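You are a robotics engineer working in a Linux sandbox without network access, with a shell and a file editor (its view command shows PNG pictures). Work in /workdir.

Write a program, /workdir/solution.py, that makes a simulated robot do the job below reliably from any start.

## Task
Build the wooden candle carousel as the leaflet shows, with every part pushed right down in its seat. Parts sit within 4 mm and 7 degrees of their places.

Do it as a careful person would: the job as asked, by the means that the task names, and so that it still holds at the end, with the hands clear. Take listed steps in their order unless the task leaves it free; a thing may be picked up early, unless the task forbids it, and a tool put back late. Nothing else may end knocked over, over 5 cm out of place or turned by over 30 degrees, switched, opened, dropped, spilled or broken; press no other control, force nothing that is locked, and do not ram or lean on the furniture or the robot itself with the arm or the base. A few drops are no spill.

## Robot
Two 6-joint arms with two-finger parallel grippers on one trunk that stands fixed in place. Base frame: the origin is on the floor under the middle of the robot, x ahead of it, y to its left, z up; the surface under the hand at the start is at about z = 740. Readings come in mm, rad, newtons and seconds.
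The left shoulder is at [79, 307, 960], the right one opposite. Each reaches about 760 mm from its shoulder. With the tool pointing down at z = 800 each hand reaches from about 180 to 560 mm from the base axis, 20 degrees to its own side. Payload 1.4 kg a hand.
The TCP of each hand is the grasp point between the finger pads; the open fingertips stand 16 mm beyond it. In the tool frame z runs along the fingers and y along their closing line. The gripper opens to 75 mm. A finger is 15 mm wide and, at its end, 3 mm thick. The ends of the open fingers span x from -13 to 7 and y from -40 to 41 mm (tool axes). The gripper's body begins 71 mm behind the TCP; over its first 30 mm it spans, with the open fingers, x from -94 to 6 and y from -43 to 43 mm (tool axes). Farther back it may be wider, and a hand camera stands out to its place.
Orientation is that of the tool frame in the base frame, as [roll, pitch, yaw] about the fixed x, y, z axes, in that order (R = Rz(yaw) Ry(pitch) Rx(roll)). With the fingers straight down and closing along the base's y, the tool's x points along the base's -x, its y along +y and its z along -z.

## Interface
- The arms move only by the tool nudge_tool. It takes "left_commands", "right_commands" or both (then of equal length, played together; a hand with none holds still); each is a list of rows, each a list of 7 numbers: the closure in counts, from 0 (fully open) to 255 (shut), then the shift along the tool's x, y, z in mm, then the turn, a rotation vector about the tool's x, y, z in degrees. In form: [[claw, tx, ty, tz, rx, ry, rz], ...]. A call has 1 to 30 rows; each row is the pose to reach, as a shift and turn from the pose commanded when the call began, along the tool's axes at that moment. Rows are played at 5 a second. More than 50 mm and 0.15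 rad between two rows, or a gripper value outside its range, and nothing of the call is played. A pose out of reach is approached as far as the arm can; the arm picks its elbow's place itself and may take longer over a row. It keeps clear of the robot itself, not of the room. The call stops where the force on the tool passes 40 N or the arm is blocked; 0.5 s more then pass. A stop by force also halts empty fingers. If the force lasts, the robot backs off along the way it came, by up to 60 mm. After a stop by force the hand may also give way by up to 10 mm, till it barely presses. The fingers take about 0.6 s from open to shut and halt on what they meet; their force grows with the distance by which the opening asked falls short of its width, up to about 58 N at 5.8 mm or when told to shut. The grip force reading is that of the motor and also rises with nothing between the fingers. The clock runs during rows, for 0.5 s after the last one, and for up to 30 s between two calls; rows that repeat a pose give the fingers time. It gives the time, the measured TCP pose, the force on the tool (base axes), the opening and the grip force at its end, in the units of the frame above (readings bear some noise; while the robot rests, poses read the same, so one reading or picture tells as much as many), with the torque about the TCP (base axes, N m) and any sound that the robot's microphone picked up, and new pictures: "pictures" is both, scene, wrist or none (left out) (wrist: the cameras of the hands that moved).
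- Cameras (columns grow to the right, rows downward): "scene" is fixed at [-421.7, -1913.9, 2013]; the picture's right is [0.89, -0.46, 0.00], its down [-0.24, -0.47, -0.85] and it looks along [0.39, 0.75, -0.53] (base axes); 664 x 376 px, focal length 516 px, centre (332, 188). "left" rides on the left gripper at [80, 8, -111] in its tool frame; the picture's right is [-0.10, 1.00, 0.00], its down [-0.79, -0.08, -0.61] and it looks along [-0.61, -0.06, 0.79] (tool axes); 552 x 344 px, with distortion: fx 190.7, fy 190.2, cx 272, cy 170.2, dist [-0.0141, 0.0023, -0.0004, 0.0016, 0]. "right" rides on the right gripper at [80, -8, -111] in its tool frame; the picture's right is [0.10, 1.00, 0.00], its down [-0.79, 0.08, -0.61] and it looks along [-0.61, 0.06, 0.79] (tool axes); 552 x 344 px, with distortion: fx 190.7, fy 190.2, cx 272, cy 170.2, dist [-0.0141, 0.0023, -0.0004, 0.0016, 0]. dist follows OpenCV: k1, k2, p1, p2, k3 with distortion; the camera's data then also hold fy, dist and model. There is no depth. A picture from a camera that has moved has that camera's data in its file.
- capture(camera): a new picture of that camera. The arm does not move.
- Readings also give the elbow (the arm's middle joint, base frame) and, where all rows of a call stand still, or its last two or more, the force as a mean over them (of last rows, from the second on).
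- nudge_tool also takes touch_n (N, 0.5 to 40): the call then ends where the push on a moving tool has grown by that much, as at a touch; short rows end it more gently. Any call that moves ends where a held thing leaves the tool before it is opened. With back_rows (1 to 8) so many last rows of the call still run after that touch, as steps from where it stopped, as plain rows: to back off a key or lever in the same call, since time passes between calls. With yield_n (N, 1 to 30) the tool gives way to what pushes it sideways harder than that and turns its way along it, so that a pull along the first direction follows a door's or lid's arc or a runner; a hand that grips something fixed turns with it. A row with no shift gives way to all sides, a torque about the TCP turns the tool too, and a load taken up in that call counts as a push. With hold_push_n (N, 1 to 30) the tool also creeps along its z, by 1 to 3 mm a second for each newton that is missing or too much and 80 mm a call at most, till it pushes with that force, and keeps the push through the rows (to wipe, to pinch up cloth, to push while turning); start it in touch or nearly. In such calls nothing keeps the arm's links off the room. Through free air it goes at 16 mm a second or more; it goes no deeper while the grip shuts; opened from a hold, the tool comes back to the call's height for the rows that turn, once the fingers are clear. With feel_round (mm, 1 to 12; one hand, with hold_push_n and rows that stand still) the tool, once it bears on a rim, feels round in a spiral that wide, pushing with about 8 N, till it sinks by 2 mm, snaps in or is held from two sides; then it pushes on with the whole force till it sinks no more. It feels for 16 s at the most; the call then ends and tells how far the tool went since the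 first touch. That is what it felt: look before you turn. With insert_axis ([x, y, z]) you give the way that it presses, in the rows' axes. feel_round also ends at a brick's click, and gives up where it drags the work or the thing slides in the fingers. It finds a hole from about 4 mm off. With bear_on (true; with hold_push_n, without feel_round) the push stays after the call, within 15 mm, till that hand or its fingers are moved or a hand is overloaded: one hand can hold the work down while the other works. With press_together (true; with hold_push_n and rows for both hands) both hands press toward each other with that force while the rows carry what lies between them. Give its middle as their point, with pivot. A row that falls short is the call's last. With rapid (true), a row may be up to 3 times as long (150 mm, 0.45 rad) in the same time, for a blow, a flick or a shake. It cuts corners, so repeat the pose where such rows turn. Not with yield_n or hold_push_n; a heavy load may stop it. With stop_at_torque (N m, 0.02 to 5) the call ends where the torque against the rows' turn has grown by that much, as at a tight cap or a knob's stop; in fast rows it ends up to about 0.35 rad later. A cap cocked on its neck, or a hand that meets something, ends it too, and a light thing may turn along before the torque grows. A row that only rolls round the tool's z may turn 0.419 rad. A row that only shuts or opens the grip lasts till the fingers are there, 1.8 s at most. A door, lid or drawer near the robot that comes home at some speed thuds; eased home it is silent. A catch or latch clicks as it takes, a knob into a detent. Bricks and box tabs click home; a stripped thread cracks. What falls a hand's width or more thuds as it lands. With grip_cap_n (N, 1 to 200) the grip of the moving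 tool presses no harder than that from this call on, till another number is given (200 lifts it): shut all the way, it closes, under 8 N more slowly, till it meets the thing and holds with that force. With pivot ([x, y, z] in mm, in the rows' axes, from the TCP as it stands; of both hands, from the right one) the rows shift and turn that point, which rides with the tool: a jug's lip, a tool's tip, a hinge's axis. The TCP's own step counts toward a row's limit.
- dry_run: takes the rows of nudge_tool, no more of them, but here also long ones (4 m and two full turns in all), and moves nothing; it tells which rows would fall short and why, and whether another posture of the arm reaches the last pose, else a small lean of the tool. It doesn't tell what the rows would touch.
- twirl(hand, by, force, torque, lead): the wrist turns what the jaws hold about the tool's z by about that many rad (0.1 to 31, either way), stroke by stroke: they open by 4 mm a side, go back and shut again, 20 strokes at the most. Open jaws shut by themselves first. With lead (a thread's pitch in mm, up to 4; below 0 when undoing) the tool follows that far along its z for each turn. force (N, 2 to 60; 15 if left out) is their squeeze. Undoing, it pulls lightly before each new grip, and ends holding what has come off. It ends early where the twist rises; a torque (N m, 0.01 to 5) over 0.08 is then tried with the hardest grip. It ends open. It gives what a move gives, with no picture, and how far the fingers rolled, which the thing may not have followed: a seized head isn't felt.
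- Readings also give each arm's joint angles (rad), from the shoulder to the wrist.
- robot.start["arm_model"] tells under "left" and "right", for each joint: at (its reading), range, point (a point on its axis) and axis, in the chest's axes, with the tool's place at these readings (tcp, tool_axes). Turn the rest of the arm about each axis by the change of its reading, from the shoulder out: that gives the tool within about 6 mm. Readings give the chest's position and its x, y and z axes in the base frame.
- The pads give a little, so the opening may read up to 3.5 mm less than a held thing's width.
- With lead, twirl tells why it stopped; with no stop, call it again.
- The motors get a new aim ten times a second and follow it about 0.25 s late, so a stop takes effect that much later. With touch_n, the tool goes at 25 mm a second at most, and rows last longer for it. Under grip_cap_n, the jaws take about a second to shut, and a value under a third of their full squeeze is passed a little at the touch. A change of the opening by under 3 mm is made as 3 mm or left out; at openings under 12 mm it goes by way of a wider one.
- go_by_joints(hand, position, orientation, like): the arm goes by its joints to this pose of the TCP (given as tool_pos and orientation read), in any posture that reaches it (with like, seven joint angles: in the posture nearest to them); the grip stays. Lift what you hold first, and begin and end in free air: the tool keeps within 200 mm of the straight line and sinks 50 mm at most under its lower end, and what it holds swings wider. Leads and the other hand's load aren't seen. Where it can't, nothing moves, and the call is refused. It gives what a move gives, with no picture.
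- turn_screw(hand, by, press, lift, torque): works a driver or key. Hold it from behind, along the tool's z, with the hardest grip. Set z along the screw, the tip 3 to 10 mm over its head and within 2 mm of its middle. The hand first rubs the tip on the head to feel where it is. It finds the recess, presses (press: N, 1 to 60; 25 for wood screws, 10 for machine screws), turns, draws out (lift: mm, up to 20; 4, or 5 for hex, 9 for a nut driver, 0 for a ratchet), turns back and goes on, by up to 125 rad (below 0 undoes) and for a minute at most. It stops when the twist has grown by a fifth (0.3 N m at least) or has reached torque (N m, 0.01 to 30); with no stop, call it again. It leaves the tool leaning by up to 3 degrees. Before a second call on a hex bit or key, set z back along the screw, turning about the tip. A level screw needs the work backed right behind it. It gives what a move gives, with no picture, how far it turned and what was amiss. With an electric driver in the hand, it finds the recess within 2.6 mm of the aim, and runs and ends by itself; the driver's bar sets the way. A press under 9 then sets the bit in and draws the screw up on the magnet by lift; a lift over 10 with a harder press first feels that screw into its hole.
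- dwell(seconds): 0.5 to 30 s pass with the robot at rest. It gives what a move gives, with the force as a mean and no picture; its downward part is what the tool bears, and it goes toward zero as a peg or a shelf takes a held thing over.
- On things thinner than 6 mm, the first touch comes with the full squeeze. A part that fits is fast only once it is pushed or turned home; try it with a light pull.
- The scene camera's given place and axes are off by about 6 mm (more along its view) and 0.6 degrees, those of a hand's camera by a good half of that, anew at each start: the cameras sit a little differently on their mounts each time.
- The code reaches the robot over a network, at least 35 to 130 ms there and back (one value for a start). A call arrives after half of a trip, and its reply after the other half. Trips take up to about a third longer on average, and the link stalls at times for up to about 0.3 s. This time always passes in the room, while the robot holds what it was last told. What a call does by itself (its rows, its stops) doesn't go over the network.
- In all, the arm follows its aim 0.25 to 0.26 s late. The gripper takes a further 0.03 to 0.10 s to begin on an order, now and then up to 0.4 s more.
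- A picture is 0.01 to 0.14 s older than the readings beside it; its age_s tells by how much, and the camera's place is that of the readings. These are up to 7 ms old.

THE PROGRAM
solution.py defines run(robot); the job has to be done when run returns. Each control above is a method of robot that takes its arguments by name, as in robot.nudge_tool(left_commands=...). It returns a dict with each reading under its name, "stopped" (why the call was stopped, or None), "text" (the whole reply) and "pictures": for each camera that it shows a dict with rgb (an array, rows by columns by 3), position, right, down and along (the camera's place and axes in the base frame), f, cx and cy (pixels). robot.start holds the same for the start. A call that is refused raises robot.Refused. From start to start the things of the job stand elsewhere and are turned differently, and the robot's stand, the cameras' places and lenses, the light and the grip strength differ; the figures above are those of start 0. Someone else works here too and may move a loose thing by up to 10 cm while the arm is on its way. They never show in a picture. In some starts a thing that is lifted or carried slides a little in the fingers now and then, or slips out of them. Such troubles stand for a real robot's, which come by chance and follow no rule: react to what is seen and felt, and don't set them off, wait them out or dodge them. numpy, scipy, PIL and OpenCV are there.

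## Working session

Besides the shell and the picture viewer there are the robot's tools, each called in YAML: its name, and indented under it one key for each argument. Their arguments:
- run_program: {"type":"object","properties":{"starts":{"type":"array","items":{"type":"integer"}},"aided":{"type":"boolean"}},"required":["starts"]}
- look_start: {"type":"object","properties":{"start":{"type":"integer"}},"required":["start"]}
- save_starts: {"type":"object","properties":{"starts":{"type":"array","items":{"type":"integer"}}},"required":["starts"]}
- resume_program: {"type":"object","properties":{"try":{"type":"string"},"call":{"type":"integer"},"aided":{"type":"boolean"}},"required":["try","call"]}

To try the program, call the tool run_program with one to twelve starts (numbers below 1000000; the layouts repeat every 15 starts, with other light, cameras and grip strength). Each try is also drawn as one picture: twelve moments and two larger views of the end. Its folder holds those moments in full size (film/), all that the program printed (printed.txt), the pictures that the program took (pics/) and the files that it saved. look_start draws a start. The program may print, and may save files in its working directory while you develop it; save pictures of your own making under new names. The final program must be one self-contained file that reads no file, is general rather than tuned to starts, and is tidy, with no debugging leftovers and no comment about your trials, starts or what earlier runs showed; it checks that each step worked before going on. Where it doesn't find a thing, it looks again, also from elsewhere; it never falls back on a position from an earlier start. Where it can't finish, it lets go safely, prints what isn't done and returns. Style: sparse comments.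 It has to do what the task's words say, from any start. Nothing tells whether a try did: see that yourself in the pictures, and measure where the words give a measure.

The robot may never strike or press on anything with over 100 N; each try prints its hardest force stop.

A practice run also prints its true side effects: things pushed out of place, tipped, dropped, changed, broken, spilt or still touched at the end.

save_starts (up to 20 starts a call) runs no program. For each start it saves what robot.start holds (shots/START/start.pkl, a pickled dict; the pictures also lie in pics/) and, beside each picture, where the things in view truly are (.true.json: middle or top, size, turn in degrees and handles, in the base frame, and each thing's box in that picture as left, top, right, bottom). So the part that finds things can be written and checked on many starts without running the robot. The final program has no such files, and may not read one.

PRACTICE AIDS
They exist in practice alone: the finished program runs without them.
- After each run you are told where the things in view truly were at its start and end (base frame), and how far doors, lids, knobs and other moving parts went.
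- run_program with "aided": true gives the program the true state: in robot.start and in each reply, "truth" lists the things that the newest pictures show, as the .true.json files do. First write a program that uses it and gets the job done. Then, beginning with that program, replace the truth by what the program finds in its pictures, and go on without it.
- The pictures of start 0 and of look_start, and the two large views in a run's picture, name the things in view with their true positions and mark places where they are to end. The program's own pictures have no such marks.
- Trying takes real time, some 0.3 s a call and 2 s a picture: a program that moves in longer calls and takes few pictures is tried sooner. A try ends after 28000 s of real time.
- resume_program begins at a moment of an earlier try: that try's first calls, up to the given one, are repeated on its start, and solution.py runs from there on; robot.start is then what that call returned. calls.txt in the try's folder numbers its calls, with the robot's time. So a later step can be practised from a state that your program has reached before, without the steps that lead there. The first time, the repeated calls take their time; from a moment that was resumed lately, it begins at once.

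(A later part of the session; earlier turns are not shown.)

```bash
cd /workdir; cat src/75_seat.py src/80_job.py
```

```text
# ---------------------------------------------------------------- seating

class Step:
    """A step of the leaflet: the seats of a part in its holder, how far it travels into them, and the last push (N)."""

    def __init__(self, part, holder, seats, depth, push, guides):
        self.part, self.holder, self.seats, self.depth, self.push, self.guides = part, holder, seats, depth, push, guides
        count = {CROSSBAR: 2, VANE: 1}.get(part, 36)
        self.turns = turn(UP, 2 * np.pi * np.arange(count) / count)


def sunk(holes, depth):
    return [hole @ pose(-UP * depth) for hole in holes]


STEPS = [Step(SPINDLE, BASE, [pose(UP * 4.3)], 31.2, 7, [BASE]),
         Step(TURNTABLE, BASE, [pose(UP * 43.2)], 150, 4, [SPINDLE]),
         Step(TREE, TURNTABLE, sunk(TREE_HOLES, 8), 8, 6, [TURNTABLE, SPINDLE, TREE]),
         Step(PILLAR, BASE, sunk(PILLAR_HOLES, 14), 14, 8, [BASE]),
         Step(CANDLE, BASE, sunk(CUPS, 10.5), 10.5, 8, [BASE]),
         Step(CROSSBAR, BASE, [pose(UP * 140.4)], 53, 7, [SPINDLE, PILLAR]),
         Step(HUB, BASE, [pose(UP * 172)], 21.3, 5, [SPINDLE, CROSSBAR]),
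         Step(VANE, HUB, VANE_HOLES, 14, 5, [HUB, VANE])]
PEGS = {SPINDLE: (0.15, 2, 3), TREE: (0.17, 1.6, 2), PILLAR: (0.15, 2.5, 3), CANDLE: (0.17, 2.5, 3)}  # lean, lead (mm), push (N)
TRIES = np.array([(0, 0), (0, 0), (1, 0), (-1, 0), (0, 1), (0, -1), (2, 0), (-2, 0)])


def towards(A, B, count):
    return list(moved(A, np.linspace(0, 1, count + 1)[1:, None] * offset(B, A)))


class Fitter(Handler):
    """Brings the thing in a hand into its seat."""

    def mounted(self, part):
        return [t for t in self.world.all(part) if t.seat is not None or part is BASE]

    def watch(self, arm, step):
        guides = [t for part in step.guides for t in self.mounted(part)]
        self.check(arm, None, None, guides)

    def press(self, arm, thing, places, forces):
        """Leads the thing through these places, pushing with these forces."""
        places, forces = np.array([*places, places[-1]]), np.array([*forces, forces[-1]])
        Q, slack = arm.solve(places @ inv(thing.local), 2)
        if slack.min() < 0:
            raise Trouble("out of reach")
        arm.follow(Q, (apply(places, TIPS.get(thing.part, ORIGIN)), forces))

    def tried_off(self, arm, k):
        """Where the k-th try aims: the camera is least sure of how far off a thing is."""
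        side = unit(arm.place[:3, 1] * [1, 1, 0])
        return TRIES[k] @ [np.cross(side, UP), side]

    def slip_in(self, arm, thing, step, goal):
        """Leans a peg so that its edge dips into the hole, slides it to the wall and stands it up."""
        angle, lead, push = PEGS[thing.part]

        def leaning(way, shift, by):
            return moved(shifted(goal(), UP * step.depth), np.r_[shift, np.cross(UP, way) * by])

        side = unit((goal() @ inv(thing.local))[:3, 1] * [1, 1, 0])
        T = np.array([leaning(s * side, UP * z - s * side * lead, angle) for s in (1, -1) for z in (5, -2)]) @ inv(thing.local)
        Q, slack = arm.solve(T)
        room = Room(self.world, arm)
        merit = np.min([room.fingers(T, arm.opening) + 4, room.body(T), room.links(Q), 100 * slack], 0).reshape(2, 2).min(1)
        way = side * (1, -1)[merit.argmax()]
        angle *= 0.6 if merit.max() < 3 else 1
        for k in range(len(TRIES)):
            arm.move(arm.line(leaning(way, UP * 5 - way * lead, angle) @ inv(thing.local), 10))
            self.watch(arm, step)
            off = 2.5 * self.tried_off(arm, k)
            touching, dipped, upright, inside = (leaning(way, off + shift, by) for shift, by in (
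                (-way * lead, angle), (0.5 * way - UP, angle), (-3 * UP, 0), (-7 * UP, 0)))
            arm.home_in(thing.local[:3, 3], touching[:3, 3], 4, 0.5)
            arm.lower(thing.local[:3, 3], touching[2, 3] - 0.7, 2)
            #D self.where("   touch", thing, touching)
            self.press(arm, thing, towards(touching, dipped, 4), [0.18 * k * way - UP * push for k in range(1, 5)])
            #D self.where("   slid", thing, touching)
            self.press(arm, thing, towards(dipped, upright, 6) + towards(upright, inside, 2),
                       [0.12 * max(5 - k, 0) * way - UP * push for k in range(8)])
            #D self.where("   inside", thing, touching)
            if thing.place[2, 3] < touching[2, 3] - 4:
                return
            arm.relax()
            arm.move(arm.line(shifted(arm.place, UP * 8), 4))
            self.world.loosen(thing, 0.4 * IN_HAND, sway(thing)[1])
        raise Trouble("the hole wasn't found")

    def peck(self, arm, thing, step, point, mouth, stride, depth=7):
        """Lowers a point of the thing into a mouth; where it doesn't sink, looks again and tries round about."""
        for k in range(len(TRIES)):
            for look in range(2):
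                T = shifted(mouth(), UP * 5) @ pose(-point)
                if not look or norm(offset(T, thing.place) * [0.01, 0.01, 0.005, 1, 1, 1]) > 0.04:
                    arm.move(arm.line(T @ inv(thing.local), 8))
                    self.watch(arm, step)
            target = mouth()[:3, 3] + stride * self.tried_off(arm, k)
            arm.home_in(apply(thing.local, point), target, 4, 0.35)
            #D self.where("   over", thing, pose(target, mouth()[:3, :3]) @ pose(-point), point)
            arm.lower(apply(thing.local, point), target[2] - depth, 4)
            #D self.where("   sunk", thing, pose(target, mouth()[:3, :3]) @ pose(-point), point)
            if -4.2 < apply(thing.place, point)[2] - target[2] < -2.2:
                self.press(arm, thing, [shifted(thing.place, -UP * 2)], [-UP * 3])
                #D self.where("   pushed", thing, pose(target, mouth()[:3, :3]) @ pose(-point), point)
            if apply(thing.place, point)[2] < target[2] - 4.2:
                return
            arm.relax()
            arm.move(arm.line(shifted(arm.place, UP * 7), 4))
        raise Trouble("the hole wasn't found")

    def thread(self, arm, thing, step, goal):
        """Brings the thing's middle hole over the spindle."""
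        spindle, = self.mounted(SPINDLE)
        self.peck(arm, thing, step, ORIGIN, lambda: pose(apply(spindle.place, UP * 189), goal()[:3, :3]), 1.8)

    def span_pillars(self, arm, bar, step):
        """Brings the crossbar, which is on the spindle, over the peg near the hand and then over the far one."""
        end = np.sign(inv(bar.local)[0, 3])
        hole, pillars = 78 * end * EX, self.mounted(PILLAR)
        pillars.sort(key=lambda t: norm(t.middle - apply(bar.place, hole)))

        def on_peg(raised, yaw=0.0):
            near, far = (apply(t.place, UP * 151) for t in pillars)
            along = unit((near - far) * [1, 1, 0]) * end
            return pose(near, np.array([along, np.cross(UP, along), UP]).T) @ turn(UP, yaw) @ turn(EY, end * raised / 156)

        self.peck(arm, bar, step, hole, lambda: on_peg(11), 1.8)
        for yaw in np.array([0, 0, 1, -1, 2, -2]) * 0.012:
            for look in range(2):
                T = shifted(on_peg(12, yaw), -UP * 7) @ pose(-hole)
                if not look or norm(offset(T, bar.place)[3:] * [0, 0.3, 1]) > 0.006:
                    arm.move(arm.line(T @ inv(bar.local), 3))
                    self.watch(arm, step)
            level = shifted(on_peg(0, yaw), -UP * 9) @ pose(-hole)
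            #D self.where("   far over", bar, level, -hole)
            self.press(arm, bar, towards(bar.place, level, 5), [-UP] * 5)
            self.world.loosen(bar, [0.3, 0, 0.3, 0, 0.03, 0], sway(bar)[1])
            self.watch(arm, step)
            #D self.where("   far sunk", bar, level, -hole)
            if apply(bar.place, -hole)[2] < level[2, 3] + 5.5:
                return
        raise Trouble("the far peg wasn't found")

    def push_home(self, arm, thing, step, goal):
        """Brings a thing that has entered its seat right down."""
        if thing.place[2, 3] > goal()[2, 3] + 30:
            arm.move(arm.line(shifted(goal(), UP * 6) @ inv(thing.local), 8))
        for k in range(3):
            down = shifted(goal(), -UP * 1.5)
            count = int(abs(thing.place[2, 3] - down[2, 3]) / 4) + 1
            rock = [moved(down, np.r_[0, 0, 0, 0.025 * k * np.array(d)]) for d in ((1, 0, 0), (0, 1, 0), (-1, 0, 0), (0, -1, 0))] * bool(k)
            self.press(arm, thing, towards(thing.place, down, count) + rock + [down] * 2,
                       [-UP * (1.5 + k)] * count + [-UP * step.push * (1 + 0.4 * k)] * (2 + len(rock)))
            #D self.where("   pressed", thing, goal())
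            arm.relax()
            self.world.loosen(thing, 0.4 * IN_HAND, sway(thing)[1])
            self.watch(arm, step)
            #D self.where("   eased", thing, goal())
            proud = thing.place[2, 3] - goal()[2, 3]
            if proud < 2:
                break
        if proud > step.depth - 2.5:
            arm.move(arm.line(shifted(arm.place, UP * 12), 4))
            raise Trouble("it didn't go in")

    def seat_of(self, thing, step, slack):
        """The free seat that the thing stands in, and is proud of by no more than slack."""
        holder, = self.mounted(step.holder)
        for k in self.free_seats(step):
            L = inv(holder.place @ step.seats[k]) @ thing.place
            twisted = L[0, 0] < 0.97 if thing.part is VANE else abs(L[0, 0]) < 0.99 and thing.part is CROSSBAR
            if norm(L[:2, 3]) < (9 if step.seats[k][2, 3] > 100 else 5) and -4 < L[2, 3] < slack and L[2, 2] > 0.99 and not twisted:
                return k

    def free_seats(self, step):
        return [k for k in range(len(step.seats)) if all(t.seat != k for t in self.mounted(step.part))]

    def seat(self, arm, thing, step):
        """Brings the thing in the hand to the seat that suits its grip best, pushes it home and lets go."""
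        world, (holder,) = self.world, self.mounted(step.holder)
        k = self.seat_of(thing, step, step.depth - 2.5)
        if k is None:
            seats, cost = self.open_seats(step)
            cost = cost + self.goal_costs(arm, thing, holder.place @ seats, step.depth + 15, 0.04)
            if not np.isfinite(cost).any():
                raise Unfit
            seat = seats[cost.argmin()]
        else:
            turns = step.seats[k] @ step.turns
            seat = turns[np.argmax((holder.place @ turns)[:, :3, 0] @ thing.place[:3, 0])]

        def goal():
            return holder.place @ seat

        #D note("seat", thing.part.name, goal()[:3, 3], "engaged" if k is not None else round(cost.min(), 1))
        if k is None:
            above = pose(UP * (step.depth + 18))
            self.approach(arm, above @ goal() @ inv(thing.local), goal()[:3, 3])
            if self.goal_costs(arm, thing, goal()[None], step.depth + 15, 0.02)[0] == np.inf:
                raise Trouble("the seat doesn't suit the grip any more")
            self.travel(arm, above @ goal() @ inv(thing.local))
            self.watch(arm, step)
            if thing.part in PEGS:
                self.slip_in(arm, thing, step, goal)
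            elif thing.part is VANE:
                self.peck(arm, thing, step, TIPS[VANE], goal, 1.3)
            else:
                self.thread(arm, thing, step, goal)
            if thing.part is CROSSBAR:
                self.span_pillars(arm, thing, step)
        self.push_home(arm, thing, step, goal)
        self.release(arm, thing, step, seat)

    def release(self, arm, thing, step, seat):
        """Lets go of a seated thing and sees whether it sits right."""
        world, (holder,) = self.world, self.mounted(step.holder)
        world.hand_over(thing, holder)
        world.loosen(thing, [0.7, 0.7, 1, 0.02, 0.02, 0.03 * bool(thing.part.turns)])
        self.let_go(arm, opening_for(thing.width))
        views = [arm.view()]
        score = self.see(views, [thing] + [t for part in step.guides for t in self.mounted(part)]).get(thing, 1)
        #D self.where("  released", thing, holder.place @ seat)
        k = self.seat_of(thing, step, 2.5)
        if k is None or score < 0.25:
            world.hand_over(thing, None)
            self.check(arm, thing.middle, thing)
            raise Trouble("it doesn't sit right")
        thing.seat = k
        play = 0.4 + 0.6 * np.array(SWAY.get(thing.part, [0] * 6)[:3])
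        world.pin(thing, holder, seat, np.r_[play, 0.02, 0.02, 0.05 if thing.part is VANE else 9])

    def open_seats(self, step):
        """All ways in which a part could sit in a free seat, in its holder's frame, and their costs. Far seats come first."""
        holder, = self.mounted(step.holder)
        free = np.array([step.seats[k] for k in self.free_seats(step)])
        near = -(holder.place @ free)[:, 0, 3] * (step.holder is BASE)
        return (free[:, None] @ step.turns).reshape(-1, 4, 4), np.repeat((near - near.min()) / 12, len(step.turns))


class Unfit(Trouble):
    """The thing can't be seated as it lies in the hand."""


# ---------------------------------------------------------------- the job

GOOD, FAIR = 5, 9


def rise_for(thing):
    return 34 if thing.holder else 30


class Job(Fitter):
    """Works through the leaflet."""

    def __init__(self, robot):
        arms = [Arm(robot, side) for side in SIDES]
        arms[0].other, arms[1].other = arms[::-1]
        super().__init__(arms, None)

    def start(self):
        views = survey(self.arms)
        for arm in self.arms:
            arm.cast = colour_cast([view for view in views if view.chain is arm])
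        self.world = World(self.arms, calibrate(self.arms, views))
        self.take_stock(views)

    def burdens(self, thing):
        """The loose things that lie on this one."""
        raised = inv(shifted(thing.place, np.outer([5, 12, 20, 30], UP)))
        return [t for t in self.world.things if t is not thing and t.seat is None and t.part not in (BASE, RACK, BOARD)
                and norm(t.middle - thing.middle) < t.part.radius + thing.part.radius + 30
                and thing.part.gap(apply(raised @ t.place, coarse(t.part, 2.5))).min() < 0]

    def any_way_round(self, step):
        """The part's seats for every turn of the turntable or hub that holds it."""
        base, = self.mounted(BASE)
        if step.holder is BASE:
            seats, cost = self.open_seats(step) if self.free_seats(step) else (step.seats[0] @ step.turns, np.zeros(len(step.turns)))
            return base.place @ seats, cost
        wheel = next(s for s in STEPS if s.part is step.holder)
        goals = ((base.place @ wheel.seats[0] @ wheel.turns[::2] @ step.seats[0])[:, None] @ step.turns[::2]).reshape(-1, 4, 4)
        return goals, np.zeros(len(goals))

    def best_of(self, things, planner, enough):
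        """The cheapest plan for one of the things."""
        best = Plan(), None
        for thing in things:
            best = min(best, (planner(thing), thing), key=lambda b: b[0].cost + (b[1].failures * 1.5 if b[1] else 0))
            if best[0].cost < enough:
                break
        return best

    def direct(self, step, things, goals, cost, ignored=()):
        return self.best_of(things, lambda t: carry_plan(self.rooms([t, *ignored]), t.part, t.place, goals, cost, True,
                                                         rise_for(t), step.depth + 15), GOOD - 1)

    def indirect(self, step, things, ignored=()):
        goals, cost = self.any_way_round(step)
        return self.best_of(things, lambda t: fetch_plan(self.rooms([t, *ignored]), t.part, t.place, goals, cost,
                                                         rise_for(t), step.depth + 15), 12)

    def fetch(self, plan, thing):
        thing.failures += 0.5
        self.take(plan, thing, rise_for(thing))
        self.set_down(plan.arm, thing, plan)

    def clear_away(self, things):
        for thing in things:
            plan, _ = self.indirect(next(s for s in STEPS if s.part is thing.part), [thing])
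            if plan.arm:
                return self.fetch(plan, thing) or True

    def advance(self, step):
        """Does the next thing that brings a part of this step nearer to its seat."""
        world, (holder,) = self.world, self.mounted(step.holder)
        loose = [t for t in world.all(step.part) if t.seat is None]
        if not loose:
            return self.search_table()
        for thing in loose:
            if self.seat_of(thing, step, step.depth - 2.5) is not None:
                plan = carry_plan(self.rooms([thing]), thing.part, thing.place, thing.place[None], 0, True, 0, 0)
                if plan.arm:
                    self.take(plan, thing, 0)
                    return self.seat(plan.arm, thing, step)
        free = sorted((t for t in loose if not self.burdens(t)), key=lambda t: t.failures + t.middle[0] / 500)
        if not free and self.clear_away(self.burdens(loose[0])):
            return
        free = free or loose
        seats, cost = self.open_seats(step)
        plan, thing = self.direct(step, free, holder.place @ seats, cost)
        #D note("direct", show(plan, thing))
        riders = self.mounted(step.part) if step.holder is not BASE else []
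        if plan.cost > GOOD and step.holder is not BASE:
            spun, _ = self.direct(step, free, *self.any_way_round(step), riders)
            #D note("spun", show(spun, _))
            if spun.cost < min(plan.cost - 2, FAIR):
                bearing = [np.arctan2(*(inv(holder.place) @ T)[1::-1, 3]) for T in [spun.goal, *holder.place @ seats]]
                angle = min(wrap(bearing[0] - np.array(bearing[1:])), key=abs)
                if abs(angle) > 0.15:
                    return self.spin(holder, holder if step.holder is HUB else self.mounted(SPINDLE)[0], angle)
        if plan.cost > FAIR + 4 * (thing.failures if thing else 0):
            detour, other = self.indirect(step, free, riders)
            #D note("fetch", show(detour, other))
            if detour.arm and detour.cost < plan.cost + 8:
                return self.fetch(detour, other)
        if plan.arm:
            thing.failures += 1
            self.take(plan, thing, rise_for(thing))
            return self.seat(plan.arm, thing, step)
        self.make_room(free)

    def make_room(self, things):
        raise Trouble("no grasp")

    def recover(self, step, trouble):
        """Gets both arms clear, and deals with what a hand holds or has lost."""
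        for arm in self.arms:
            arm.sync()
        for arm in self.arms:
            thing = self.held(arm)
            if thing is None:
                self.get_clear(arm)
                continue
            if arm.opening < max(0.5 * thing.width - 1, 1) or self.see([arm.view()], [thing]).get(thing, 1) < 0.15 and arm.opening < 2.5:
                fallen = shifted(thing.place, UP * (TABLE + 10 - thing.middle[2]))
                self.world.put(thing, fallen, ON_TABLE)
                self.look_for(thing, [], reach=220, fallen=True)
            elif isinstance(trouble, Unfit) or thing.retries > 2 or thing.part is not step.part:
                thing.retries = 0
                self.get_clear(arm)
                self.set_down(arm, thing)
            else:
                thing.retries += 1
                self.seat(arm, thing, step)

    def next_step(self, given_up):
        """The first step that isn't done and can be."""
        for step in STEPS:
            if step not in given_up and self.free_seats(step):
                if any(s.part in (step.holder, *step.guides) and s.part is not step.part for s in given_up):
                    given_up.append(step)
                else:
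                    return step

    def build(self):
        given_up, effort, trouble = [], collections.Counter(), None
        while (step := self.next_step(given_up)) is not None:
            stage = step, len(self.free_seats(step))
            effort[stage] += 1
            if effort[stage] > 20:
                given_up.append(step)
                continue
            try:
                if trouble:
                    last, trouble = trouble, None
                    self.recover(step, last)
                elif not self.mounted(BASE):
                    self.search_table()
                else:
                    self.advance(step)
            except (Trouble, Stopped) as error:
                #D note("TROUBLE", repr(error))
                trouble = error
            #D self.checkpoint()

    def finish(self):
        for arm in self.arms:
            self.park(arm)
        for step in STEPS:
            if self.free_seats(step):
                print("Not done:", len(self.free_seats(step)), step.part.name)


def run(robot):
    job = Job(robot)
    job.start()
    job.build()
    job.finish()
```

```bash
cd /workdir; cat src/62_find.py; cat dev/ld.py dev/fake.py dev/fake2.py dev/vis.py dev/sv.py dev/cl.py dev/sh.py
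```

```text
# ---------------------------------------------------------------- finding things

CELL = 2.0
LEVELS = np.array([1, 7, 13, 19, 25, 31, 38, 46, 56])
BARE = 4
WORKPLACE = (180, -860), (860, 860)
SEATED = np.array([1.2, 1.2, 0.8, 0.015, 0.015, 0.03])
EASE = {TREE: 1.3}  # dark on dark shows fewer edges


def stances(part, usual):
    """How a part may lie: as it usually does, or as it may after a fall."""
    if part is VANE and usual:
        ways = (ON_BLADE, 0), (ON_BLADE, 8), (ON_SIDE, 0), (ON_SIDE, 10), (UP, 0), (UP, 10), (ON_BLADE * [0, 1, 1], 0)
        return [resting(part, up, above) for up, above in ways]
    if part is VANE:
        ups = [(0.15, 0.99, 0), (0, 0.72, -0.69), (0, 0.27, -0.96), (0.2, -0.3, 0.9), (-0.1, -0.85, 0.5), ON_BLADE, ON_SIDE]
        return [resting(part, up, above) for up in ups for above in (4, 20)]
    lying = [LYING[part]] if part in LYING else []
    if usual:
        return [resting(part, up) for up in [UP] * (part is not SPINDLE) + lying]
    others = {CROSSBAR: [UP, EY], HUB: [UP, (1, 0, -1.6)], TURNTABLE: [UP, (1, 0, -2)]}.get(part, lying)
    return [resting(part, up, above) for up in others for above in (0, 20)]


@functools.cache
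def leeway(part):
    return np.array([4, 4, 4, 0.22, 0.13, 0.07] if part is VANE else [3.5, 3.5, 0.5, 0.004, 0.004, 3.5 / part.radius])


def warps(view, low, size, levels):
    """For each level, the pixels that show the cells of a map, and how well."""
    axes = [a + (4 * np.arange(n // 4) + 1.5) * CELL for a, n in zip(low, size)]
    for level in levels:
        P = np.stack(np.meshgrid(*axes, TABLE + level, indexing="ij"), -1)[:, :, 0]
        yield (cv2.resize(a.astype(np.float32), size[::-1]) for a in (view.project(P), view.sight(P)))


class Relief:
    """The views laid over each other as seen from above, level by level: their colours and edges."""

    def __init__(self, views, low, high):
        self.views, self.low = views, np.array(low, float)
        self.size = tuple(int(n) * 4 for n in np.ceil((high - self.low) / (4 * CELL)))
        self.maps = np.zeros((len(LEVELS), *self.size, 7), np.float16)
        for k, level in enumerate(LEVELS):
            total, weights = np.zeros((*self.size, 7), np.float32), np.full(self.size, 1e-4, np.float32)
            for view in views:
                (uv, sight), = warps(view, self.low, self.size, [level])
                x, y, w, h = cv2.boundingRect((sight > 0.15).astype(np.uint8))
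                if w and h:
                    part = np.s_[y:y + h, x:x + w]
                    weight = cv2.erode(sight[part], np.ones((7, 7))) ** 3
                    rgb, colours = (cv2.remap(image, uv[part], None, cv2.INTER_LINEAR) for image in (view.rgb, view.colours))
                    total[part] += np.dstack([colours / np.float32(255), edges(rgb, 0.06)]) * weight[..., None]
                    weights[part] += weight
            total /= weights[..., None]
            self.maps[k] = np.dstack([cv2.GaussianBlur(total[..., :5], (0, 0), 0.7), cv2.GaussianBlur(total[..., 5:], (0, 0), 0.9)])

    def cells(self, P):
        return np.round((P[..., :2] - self.low) / CELL).astype(int)

    def erase(self, part, T):
        """Takes a known thing out of the maps."""
        for corners in part.hulls:
            P = apply(T, corners)
            rim, inner = cv2.convexHull(self.cells(P)[:, ::-1].astype(np.int32)), np.zeros(self.size, np.uint8)
            cv2.fillConvexPoly(inner, rim, 1)
            edge = cv2.polylines(inner * 0, [rim], True, 1, 3) > 0
            for level, maps in zip(TABLE + LEVELS, self.maps):
                if level < P[:, 2].max() + 10:
                    maps[edge, 5:] *= 0.25
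                if level < P[:, 2].max() - 2 + 12 * (part is VANE):
                    maps[inner > 0] = 0

    def candidates(self, part, rest, centre, reach):
        """The best yaw and score of each likely place of a part that rests like this."""
        eye = apply(inv(rest), UP * 1e4)
        rows = part.outline(eye)
        rows = rows[~part.hides(eye, rows[:, :3]) & (rows[:, 10] < 2) & (apply(rest, rows[:, :3])[:, 2] < TABLE + 62)]
        rows = rows[RANDOM.permutation(len(rows))[:96]]
        P, along, out = apply(rest, rows[:, :3]), rows[:, 3:6] @ rest[:3, :3].T, rows[:, 6:9] @ rest[:3, :3].T
        normal = unit(np.cross(along, UP))
        normal *= np.sign((normal * out).sum(1))[:, None]
        level, colour = abs(P[:, 2:] - TABLE - LEVELS).argmin(1), rows[:, 9].astype(int)
        own = self.maps[int(np.median(level)), :, :, np.bincount(colour).argmax()] > 0.35
        spots = np.argwhere(cv2.dilate(own.astype(np.uint8), np.ones((9, 9)))[::2, ::2]) * 2
        spots = spots[norm(spots * CELL + self.low - centre[:2]) < reach]
        upright = abs(rest[2, 2]) > 0.99
        turns = 1 if not upright else part.turns or 1e3
        yaws = np.linspace(0, 2 * np.pi / turns, int(2 * np.pi / turns * norm(P[:, :2]).max() / 4.5) + 1, endpoint=False)
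        flat, strides = self.maps.ravel(), np.array([self.size[1], 1]) * 7
        first, scores = (spots @ strides).astype(np.int32)[:, None], np.zeros((len(yaws), len(spots)))
        for score, R in zip(scores, rotation(np.outer(yaws, UP))):
            n = normal @ R.T
            terms = [(0, 5, n[:, 1] ** 2 - n[:, 0] ** 2), (0, 6, 2 * n[:, 0] * n[:, 1]), (-3, colour, 0.35 + 0 * level),
                     (4, colour, -0.12 + 0 * level)]
            where = np.stack([np.round((P @ R.T + n * d)[:, :2] / CELL).astype(int) @ strides + level * self.maps[0].size + channel
                              for d, channel, _ in terms], 1).astype(np.int32)
            weight = np.stack([w for *_, w in terms], 1).astype(np.float32)
            k = np.arange(len(spots))
            for count in (16, len(P)):
                found = flat.take(first[k] + where[:count].ravel(), mode="clip") @ weight[:count].ravel() / min(count, len(P))
                score[k], k = found * (count == len(P)), k[np.argsort(-found)[:len(k) // 12 + 60]]
        order = np.argsort(-scores, axis=None)[:1200]
        yaw, spot = np.unravel_index(order, scores.shape)
        return pose(np.c_[spots[spot] * CELL + self.low, 0 * spot]) @ turn(UP, yaws[yaw]) @ rest, scores.ravel()[order]

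    def guesses(self, part, rests, centre, reach, count):
        places, scores = (np.concatenate(c) for c in zip(*(self.candidates(part, rest, centre, reach) for rest in rests)))
        axis = places[:, :3, 0] if part.turns else places[:, :3, 2]
        middles, chosen = apply(places, part.middle), []
        for k in np.argsort(-scores):
            if len(chosen) < count and not any(norm(middles[k] - middles[j]) < 5 + part.radius / 6 and axis[k] @ axis[j] > 0.96
                                               and places[k, :3, 2] @ places[j, :3, 2] > 0.9 for j in chosen):
                chosen.append(k)
        return places[chosen]


def best_views(views, part, T, count):
    sight = np.array([view.sight(apply(T, part.corners[::len(part.corners) // 12 + 1])).mean() for view in views])
    return [views[k] for k in np.argsort(-sight)[:count] if sight[k] > 0.25 * sight.max()]


def twist_spread(part, T, sizes):
    """The covariance of the twist of a part that may shift and turn so much about its middle, along its level axes."""
    axes = turn(UP, np.arctan2(T[1, 0], T[0, 0]))[:3, :3]
    A = carried(-T[:3, :3] @ part.middle) @ np.kron(np.eye(2), axes) * sizes
    return A @ A.T


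def examine(part, T, views, others, sizes, wide=True):
    """The place near T that suits the views best, and how well it does."""
    views, spread = best_views(views, part, T, 5), twist_spread(part, T, sizes)
    if not views:
        return T, 0.0
    others = [(shape, at) for shape, at in others if norm(at[:3, 3] - T[:3, 3]) < shape.radius + 200]
    guess = search([(part, T)], views[:4], others, spread, (2.5, 1.5, 1.5, 0.8, 0.8), others) if wide else T
    cameras = np.diag(np.tile(np.r_[[0.3] * 3, [1.2e-3] * 3, 1e-3, 0.1, 0.1] ** 2, len(views)))
    (place,), _, _, seen = align([part], [T], [guess], views, others, block_diag(spread, cameras))
    return place, agreement(seen)[0] * EASE.get(part, 1)


def overlap(a, A, b, B):
    """The share of one part's surface that lies inside the other."""
    if norm(apply(A, a.middle) - apply(B, b.middle)) > a.radius + b.radius:
        return 0.0
    if STORED.get(a, [None])[0] is b and A[2, 2] > 0.99:
        return 0.0
    return (b.gap(apply(inv(B) @ A, coarse(a, 4))) < (3 if a is b else -1.5)).mean()


def is_supported(part, T, others):
    P = apply(T, coarse(part, 2.5))
    low = P[:, 2].min() - TABLE
    return -3 < low and (low < 3 or any(shape.gap(apply(inv(at), P)).min() < 3 for shape, at in others))


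def find(relief, part, count, known, centre, reach):
    """Up to so many parts that aren't yet known: their places, and how well they suit the pictures."""
    found, tried = [], []
    store, seats = STORED.get(part, (None, ()))
    for stage, least in (("stored", 0.5 if part is VANE else 0.38), ("usual", 0.52), ("usual", 0.47), ("fallen", 0.47),
                         ("wider", 0.36)):
        if len(found) == count:
            break
        others = known + [(part, T) for T, _ in found]
        if stage == "stored":
            tried += [examine(part, at @ seat, relief.views, others, SEATED, False) for shape, at in known if shape is store
                      for seat in seats if norm(apply(at @ seat, part.middle)[:2] - centre[:2]) < reach]
        elif stage == "wider":
            likely = [T for T, _ in sorted(tried, key=lambda t: -t[1]) if all(overlap(part, T, *body) < 0.3 for body in others)]
            tried += [examine(part, T, relief.views, others, leeway(part) * [4, 1.5, 1, 1, 1, 1.5]) for T in likely[:4] * 2]
        elif stances(part, stage == "usual"):
            wanted = (count - len(found) + 2) * (5 if part is VANE else 2)
            guesses = relief.guesses(part, stances(part, stage == "usual"), centre, reach, wanted)
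            tried += [examine(part, T, relief.views, others, leeway(part)) for T in guesses]
        rated = [(T, score - 0.12 * ramp(norm((T[:3, 3] - centre)[:2]), 300, 500)) for T, score in tried]
        for T, score in sorted(rated, key=lambda t: -t[1]):
            if (len(found) < count and score > least and all(overlap(part, T, *body) < 0.12 for body in others)
                    and is_supported(part, T, others)):
                found.append((T, score))
                others.append((part, T))
                relief.erase(part, T)
    return found


def find_kit(views, known, wanted):
    """Looks all over the table for the parts that are wanted besides the known ones."""
    relief, found = Relief(views, *WORKPLACE), []
    for body in known:
        relief.erase(*body)
    for part, count in wanted.items():
        bodies = known + [(p, T) for p, T, _ in found]
        beside = BASE if part in (RACK, BOARD) else BOARD if part in (VANE, CROSSBAR) else RACK
        centre = next((T[:3, 3] for p, T in bodies if p is beside), np.array([480, 0, TABLE]))
        for reach in (460, 2000):
            more = find(relief, part, count, bodies, centre, reach) if count else []
            found += [(part, T, score) for T, score in more]
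            bodies, count = bodies + [(part, T) for T, _ in more], count - len(more)
    return found


def find_clutter(views, known):
    """Points on all else that stands on the table. The wider a thing, the taller it is taken to be."""
    low, size = np.array([200.0, -900.0]), (360, 900)
    total = np.full((*size, 3), [0, 0.01, 0.01], np.float32)
    for view in views:
        (uv, sight), = warps(view, low, size, [4])
        open_to_view = cv2.erode(view.clear_of_hand * (1 - view.covered(known)), np.ones((5, 5)))
        seen = cv2.remap(np.dstack([view.colours[..., WHITE:], 255 * open_to_view]), uv, None, cv2.INTER_LINEAR) / 255
        total += seen * (seen[..., 2] * cv2.erode(sight, np.ones((7, 7))))[..., None]
    white, bare = np.moveaxis(total[..., :2] / total[..., 2:], -1, 0)
    taken = (bare < 0.3).astype(np.uint8)
    for part, T in known:
        for corners in part.hulls:
            rim = cv2.convexHull(((apply(T, corners)[:, :2] - low) / CELL)[:, ::-1].round().astype(np.int32))
            cv2.polylines(cv2.fillConvexPoly(taken, rim, 0), [rim], True, 0, 8)
    taken = cv2.morphologyEx(cv2.morphologyEx(taken, cv2.MORPH_OPEN, np.ones((2, 2))), cv2.MORPH_CLOSE, np.ones((5, 5)))
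    patches, count = ndimage.label(taken)
    sheets = np.zeros(size, np.uint8)
    for k in np.nonzero(ndimage.sum_labels(white, patches, np.arange(count) + 1) * CELL ** 2 > 8000)[0]:
        cv2.fillConvexPoly(sheets, cv2.convexHull(np.argwhere(patches == k + 1)[:, ::-1].astype(np.int32)), 1)
    height = np.maximum(np.minimum(2.5 * ndimage.distance_transform_edt(taken, CELL) + 12 * taken, 150),
                        np.minimum(3.2 * ndimage.distance_transform_edt(sheets, (CELL, 4 * CELL)), 270))
    points = []
    for z in range(6, 270, 8):
        shell = (height > z) & (cv2.erode(height, np.ones((3, 3))) <= z + 8)
        points.append(thinned(table_of(np.argwhere(shell) * CELL + low, TABLE + z), 7 + z / 14))
    return np.concatenate(points)
import sys,pickle,glob,time,os
for f in sorted(glob.glob('/workdir/src/*.py')): exec(compile(open(f).read(),f,'exec'))
np.set_printoptions(suppress=True,linewidth=200,precision=1)
def oldviews(run,C=None):
    st,L=pickle.load(open(f'/workdir/runs/{run}/log.pkl','rb'))
    C=C or {s:Chain(st,s) for s in SIDES}; W=[]
    for side,p,R,r,*tag in L:
        for cam,pic in r['pictures'].items():
            if cam=='scene': continue
            c=C[cam]; q=c.motor_angles(r); play=np.tanh((q-c.ik(pose(p,R))[0])/0.002) if cam==side else 0*q
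            v=View(pic,c,q,play,r[cam+'_grip_width']); v.tag=tag[0] if tag else ''; v.truth=r.get('truth'); W.append(v)
    return st,C,W
def showerr(C):
    for s,c in C.items():
        e=c.error; print(s,'zero',e[ZERO]*1e3,'sag',e[SAG]*1e3,'play',e[PLAY]*1e3,'load',e[LOAD]*1e3,'\n   stand',e[STAND]*[1,1,1,1e3,1e3,1e3],'link',e[LINK]*1e3,'mount',e[MOUNT]*[1,1,1,1e3,1e3,1e3],'lens',e[LENS]*[1e3,1,1])
# kinematic stand-in, to catch python errors in dev scripts
import sys,pickle,numpy as np,os
from scipy.spatial.transform import Rotation as Ro
exec(open('/workdir/dev/ld.py').read())
class Fake:
    class Refused(Exception): pass
    def __init__(s,n):
        s.start=pickle.load(open(f'/workdir/shots/{n%15}/start.pkl','rb')); s.C={k:Chain(s.start,k) for k in SIDES}
        s.T={k:s.C[k].fk(s.C[k].motor_angles(s.start)) for k in SIDES}; s.t=0; s.w={k:75. for k in SIDES}
        sys.path.insert(0,'/workdir/dev'); from truths import truths; s.start['truth']=truths(n)
    def out(s):
        r=dict(s.start); r['time']=s.t; r['stopped']=None
        for k in SIDES:
            r[k+'_tool_pos']=s.T[k][:3,3]; r[k+'_orientation']=Ro.from_matrix(s.T[k][:3,:3]).as_euler('xyz'); r[k+'_joint angles']=np.insert(s.C[k].ik(s.T[k])[0],2,0); r[k+'_grip_width']=s.w[k]; r[k+'_mean force']=[0,0,0]
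        return r
    def nudge_tool(s,left_commands=None,right_commands=None,**k):
        for side,rows in (('left',left_commands),('right',right_commands)):
            if rows is None: continue
            a=np.array(rows); assert len(a)<=30 and a.shape[1]==7
            d=np.diff(np.r_[np.zeros((1,6)),a[:,1:]],axis=0); assert norm(d[:,:3]).max()<50 and norm(d[:,3:]).max()*DEG<0.15,d
            s.T[side]=s.T[side]@pose(a[-1,1:4],rotation(a[-1,4:]*DEG)); s.w[side]=75*(1-a[-1,0]/255); n=len(a)
        s.t+=0.2*n+0.6; return s.out()
    def capture(s,camera): s.t+=1; return dict(pictures=s.start['pictures'])
    def dry_run(s,**k): return {}
    def dwell(s,seconds): s.t+=seconds; return s.out()
    def go_by_joints(s,hand,position,orientation,**k): s.T[hand]=pose(position,Ro.from_euler('xyz',orientation).as_matrix()); return s.out()
import runpy
os.makedirs('/tmp/fake',exist_ok=True); os.chdir('/tmp/fake')
F=Fake(int(sys.argv[1])); runpy.run_path('/workdir/solution.py')['run'](F); print('ok, time',F.t)
# kinematic dry run of a resumed dev script: fake2.py w.pkl
import sys; name=sys.argv[1]; sys.argv[1]='7'; src=open('/workdir/dev/fake.py').read()
exec(src.replace("F=Fake(int(sys.argv[1]));","""F=Fake(7); D=pickle.load(open(name,'rb'))
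for k,d in zip(SIDES,D['arms']): F.T[k]=F.C[k].fk(d['aim'])
F.start=F.out()
"""+"pass;"))
exec(open('/workdir/dev/ld.py').read())
from scipy.spatial import cKDTree
def overlay(v,bodies,others=(),s=4,pad=14,size=400):
    O=[Outline(v,sh,T,list(others)+[b for b in bodies if b[1] is not T],1.5) for sh,T in bodies]; uv=np.concatenate([o.uv for o in O]); kind=np.concatenate([o.kind for o in O])
    if len(uv)<3: return np.zeros((10,10,3),np.uint8)
    a=np.maximum(uv.min(0)-pad,0).astype(int); b=(uv.max(0)+pad).astype(int); crop=v.rgb[a[1]:b[1],a[0]:b[0],::-1]; s=size/max(crop.shape[:2])
    im=cv2.resize(crop,None,fx=s,fy=s,interpolation=cv2.INTER_CUBIC)
    for p,k in zip(((uv-a+.5)*s-.5),kind): cv2.circle(im,tuple(np.round(p).astype(int)),1,[(255,0,0),(0,255,0),(255,0,255)][k],-1)
    return im[::-1,::-1].copy()
rng=np.random.default_rng(0)
def seek(shape,T,views,sig,others=(),n=400,its=(4,4,2.5,2.5,1.5,1.5,.8,.8)):
    sig=np.array(sig,float); Cv=np.diag(sig**2)
    for blur in its:
        O=[o for o in (Outline(v,shape,T,list(others),5) for v in views) if len(o.P)]
        d=rng.multivariate_normal(np.zeros(6),Cv,n); d[0]=0
        s=likeness(O,T,moved(T,d),blur); k=np.argsort(-s)[:n//16]; T=moved(T,d[k[:6]].mean(0)); Cv=np.cov(d[k].T)*.8+Cv*.1
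    return T,s.max()
exec(open('/workdir/dev/lib2.py').read())
class R_: pass
def survey_of(n):
    st,L,TR,AS=pickle.load(open(f'/workdir/runs/{"031" if n<8 else "032"}_start{n}/survey.pkl','rb')); rb=R_(); rb.start=st
    A=arms_of(rb); C={a.side:a for a in A}
    for a,d in zip(A,AS): a.__dict__.update(d)
    V=[View(p,C[s],q,pl,o) for s,p,q,pl,o in L]
    T={}
    for t in truths(n)+[t for t in TR]: T[(t['name'],tuple(np.round(np.array(t['centre'])/3)))]=t
    return A,V,sorted(T.values(),key=lambda t:t['name'])
def calibrated(n):
    A,V,T=survey_of(n); f=f'/workdir/v/cal{n}.pkl'
    if not os.path.exists(f):
        t=time.time(); P,ag=calibrate(A,V); pickle.dump((P,[a.error for a in A],[v.rest for v in V],ag),open(f,'wb')); print(n,'%.0fs'%(time.time()-t),'agreed',ag.min(0).round(),np.median(ag,0).round())
    P,E,R,ag=pickle.load(open(f,'rb'))
    for a,e in zip(A,E): a.error=e.copy()
    for v,r in zip(V,R): v.rest=r; v.update()
    for a in A: a.cast=colour_cast([v for v in V if v.chain is a])
    return A,V,T,P
exec(open('/workdir/dev/ld.py').read())
def topmap(known,C,extra=()):
    im=np.zeros((350,900,3),np.uint8)+40; px=lambda P:np.c_[(900-P[:,1])/2,(880-P[:,0])/2].round().astype(np.int32)
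    for P in C[np.argsort(C[:,2])]: cv2.circle(im,tuple(px(P[None])[0]),1,tuple(map(int,cv2.applyColorMap(np.uint8([[min(P[2]-740,255)]]),cv2.COLORMAP_JET)[0,0])),-1)
    for part,T in known:
        for h in part.hulls: cv2.polylines(im,[cv2.convexHull(px(apply(T,h)))],True,(255,255,255),1)
    return im
PARTS={p.name:p for p in KIT}
def found(n): return [(PARTS[a],b) for a,b in pickle.load(open(f'/workdir/v/found{n}.pkl','rb'))],pickle.load(open(f'/workdir/v/clutter{n}.pkl','rb'))
if __name__=='__main__':
    ims=[cv2.putText(topmap(*found(int(n))),n,(5,340),0,.7,(0,255,255)) for n in sys.argv[1:]]
    cv2.imwrite('/workdir/v/a.png',np.vstack([np.hstack(ims[i:i+2]) for i in range(0,len(ims),2)]))
import sys,cv2,numpy as np,glob
# sh.py height cols files: sheet of pictures of any size -> v/a.png
H,cols=int(sys.argv[1]),int(sys.argv[2]); ims=[]
for f in sys.argv[3:]:
    im=cv2.imread(f)
    if '/pics/' in f and 'scene' not in f: im=im[::-1,::-1]
    s=H/im.shape[0] if im.shape[1]<1.8*im.shape[0] else 1.8*H/im.shape[1]; im=cv2.resize(im,None,fx=s,fy=s,interpolation=cv2.INTER_CUBIC if s>1 else cv2.INTER_AREA); im=np.pad(im,((0,H+3-im.shape[0]),(0,3),(0,0)))
    cv2.putText(im,f.split('/')[-1][:-4],(3,14),0,.5,(0,0,255),1); ims.append(im)
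R=[np.hstack(ims[i:i+cols]) for i in range(0,len(ims),cols)]; W=max(r.shape[1] for r in R)
cv2.imwrite('/workdir/v/a.png',np.vstack([np.pad(r,((0,0),(0,W-r.shape[1]),(0,0))) for r in R]))
```

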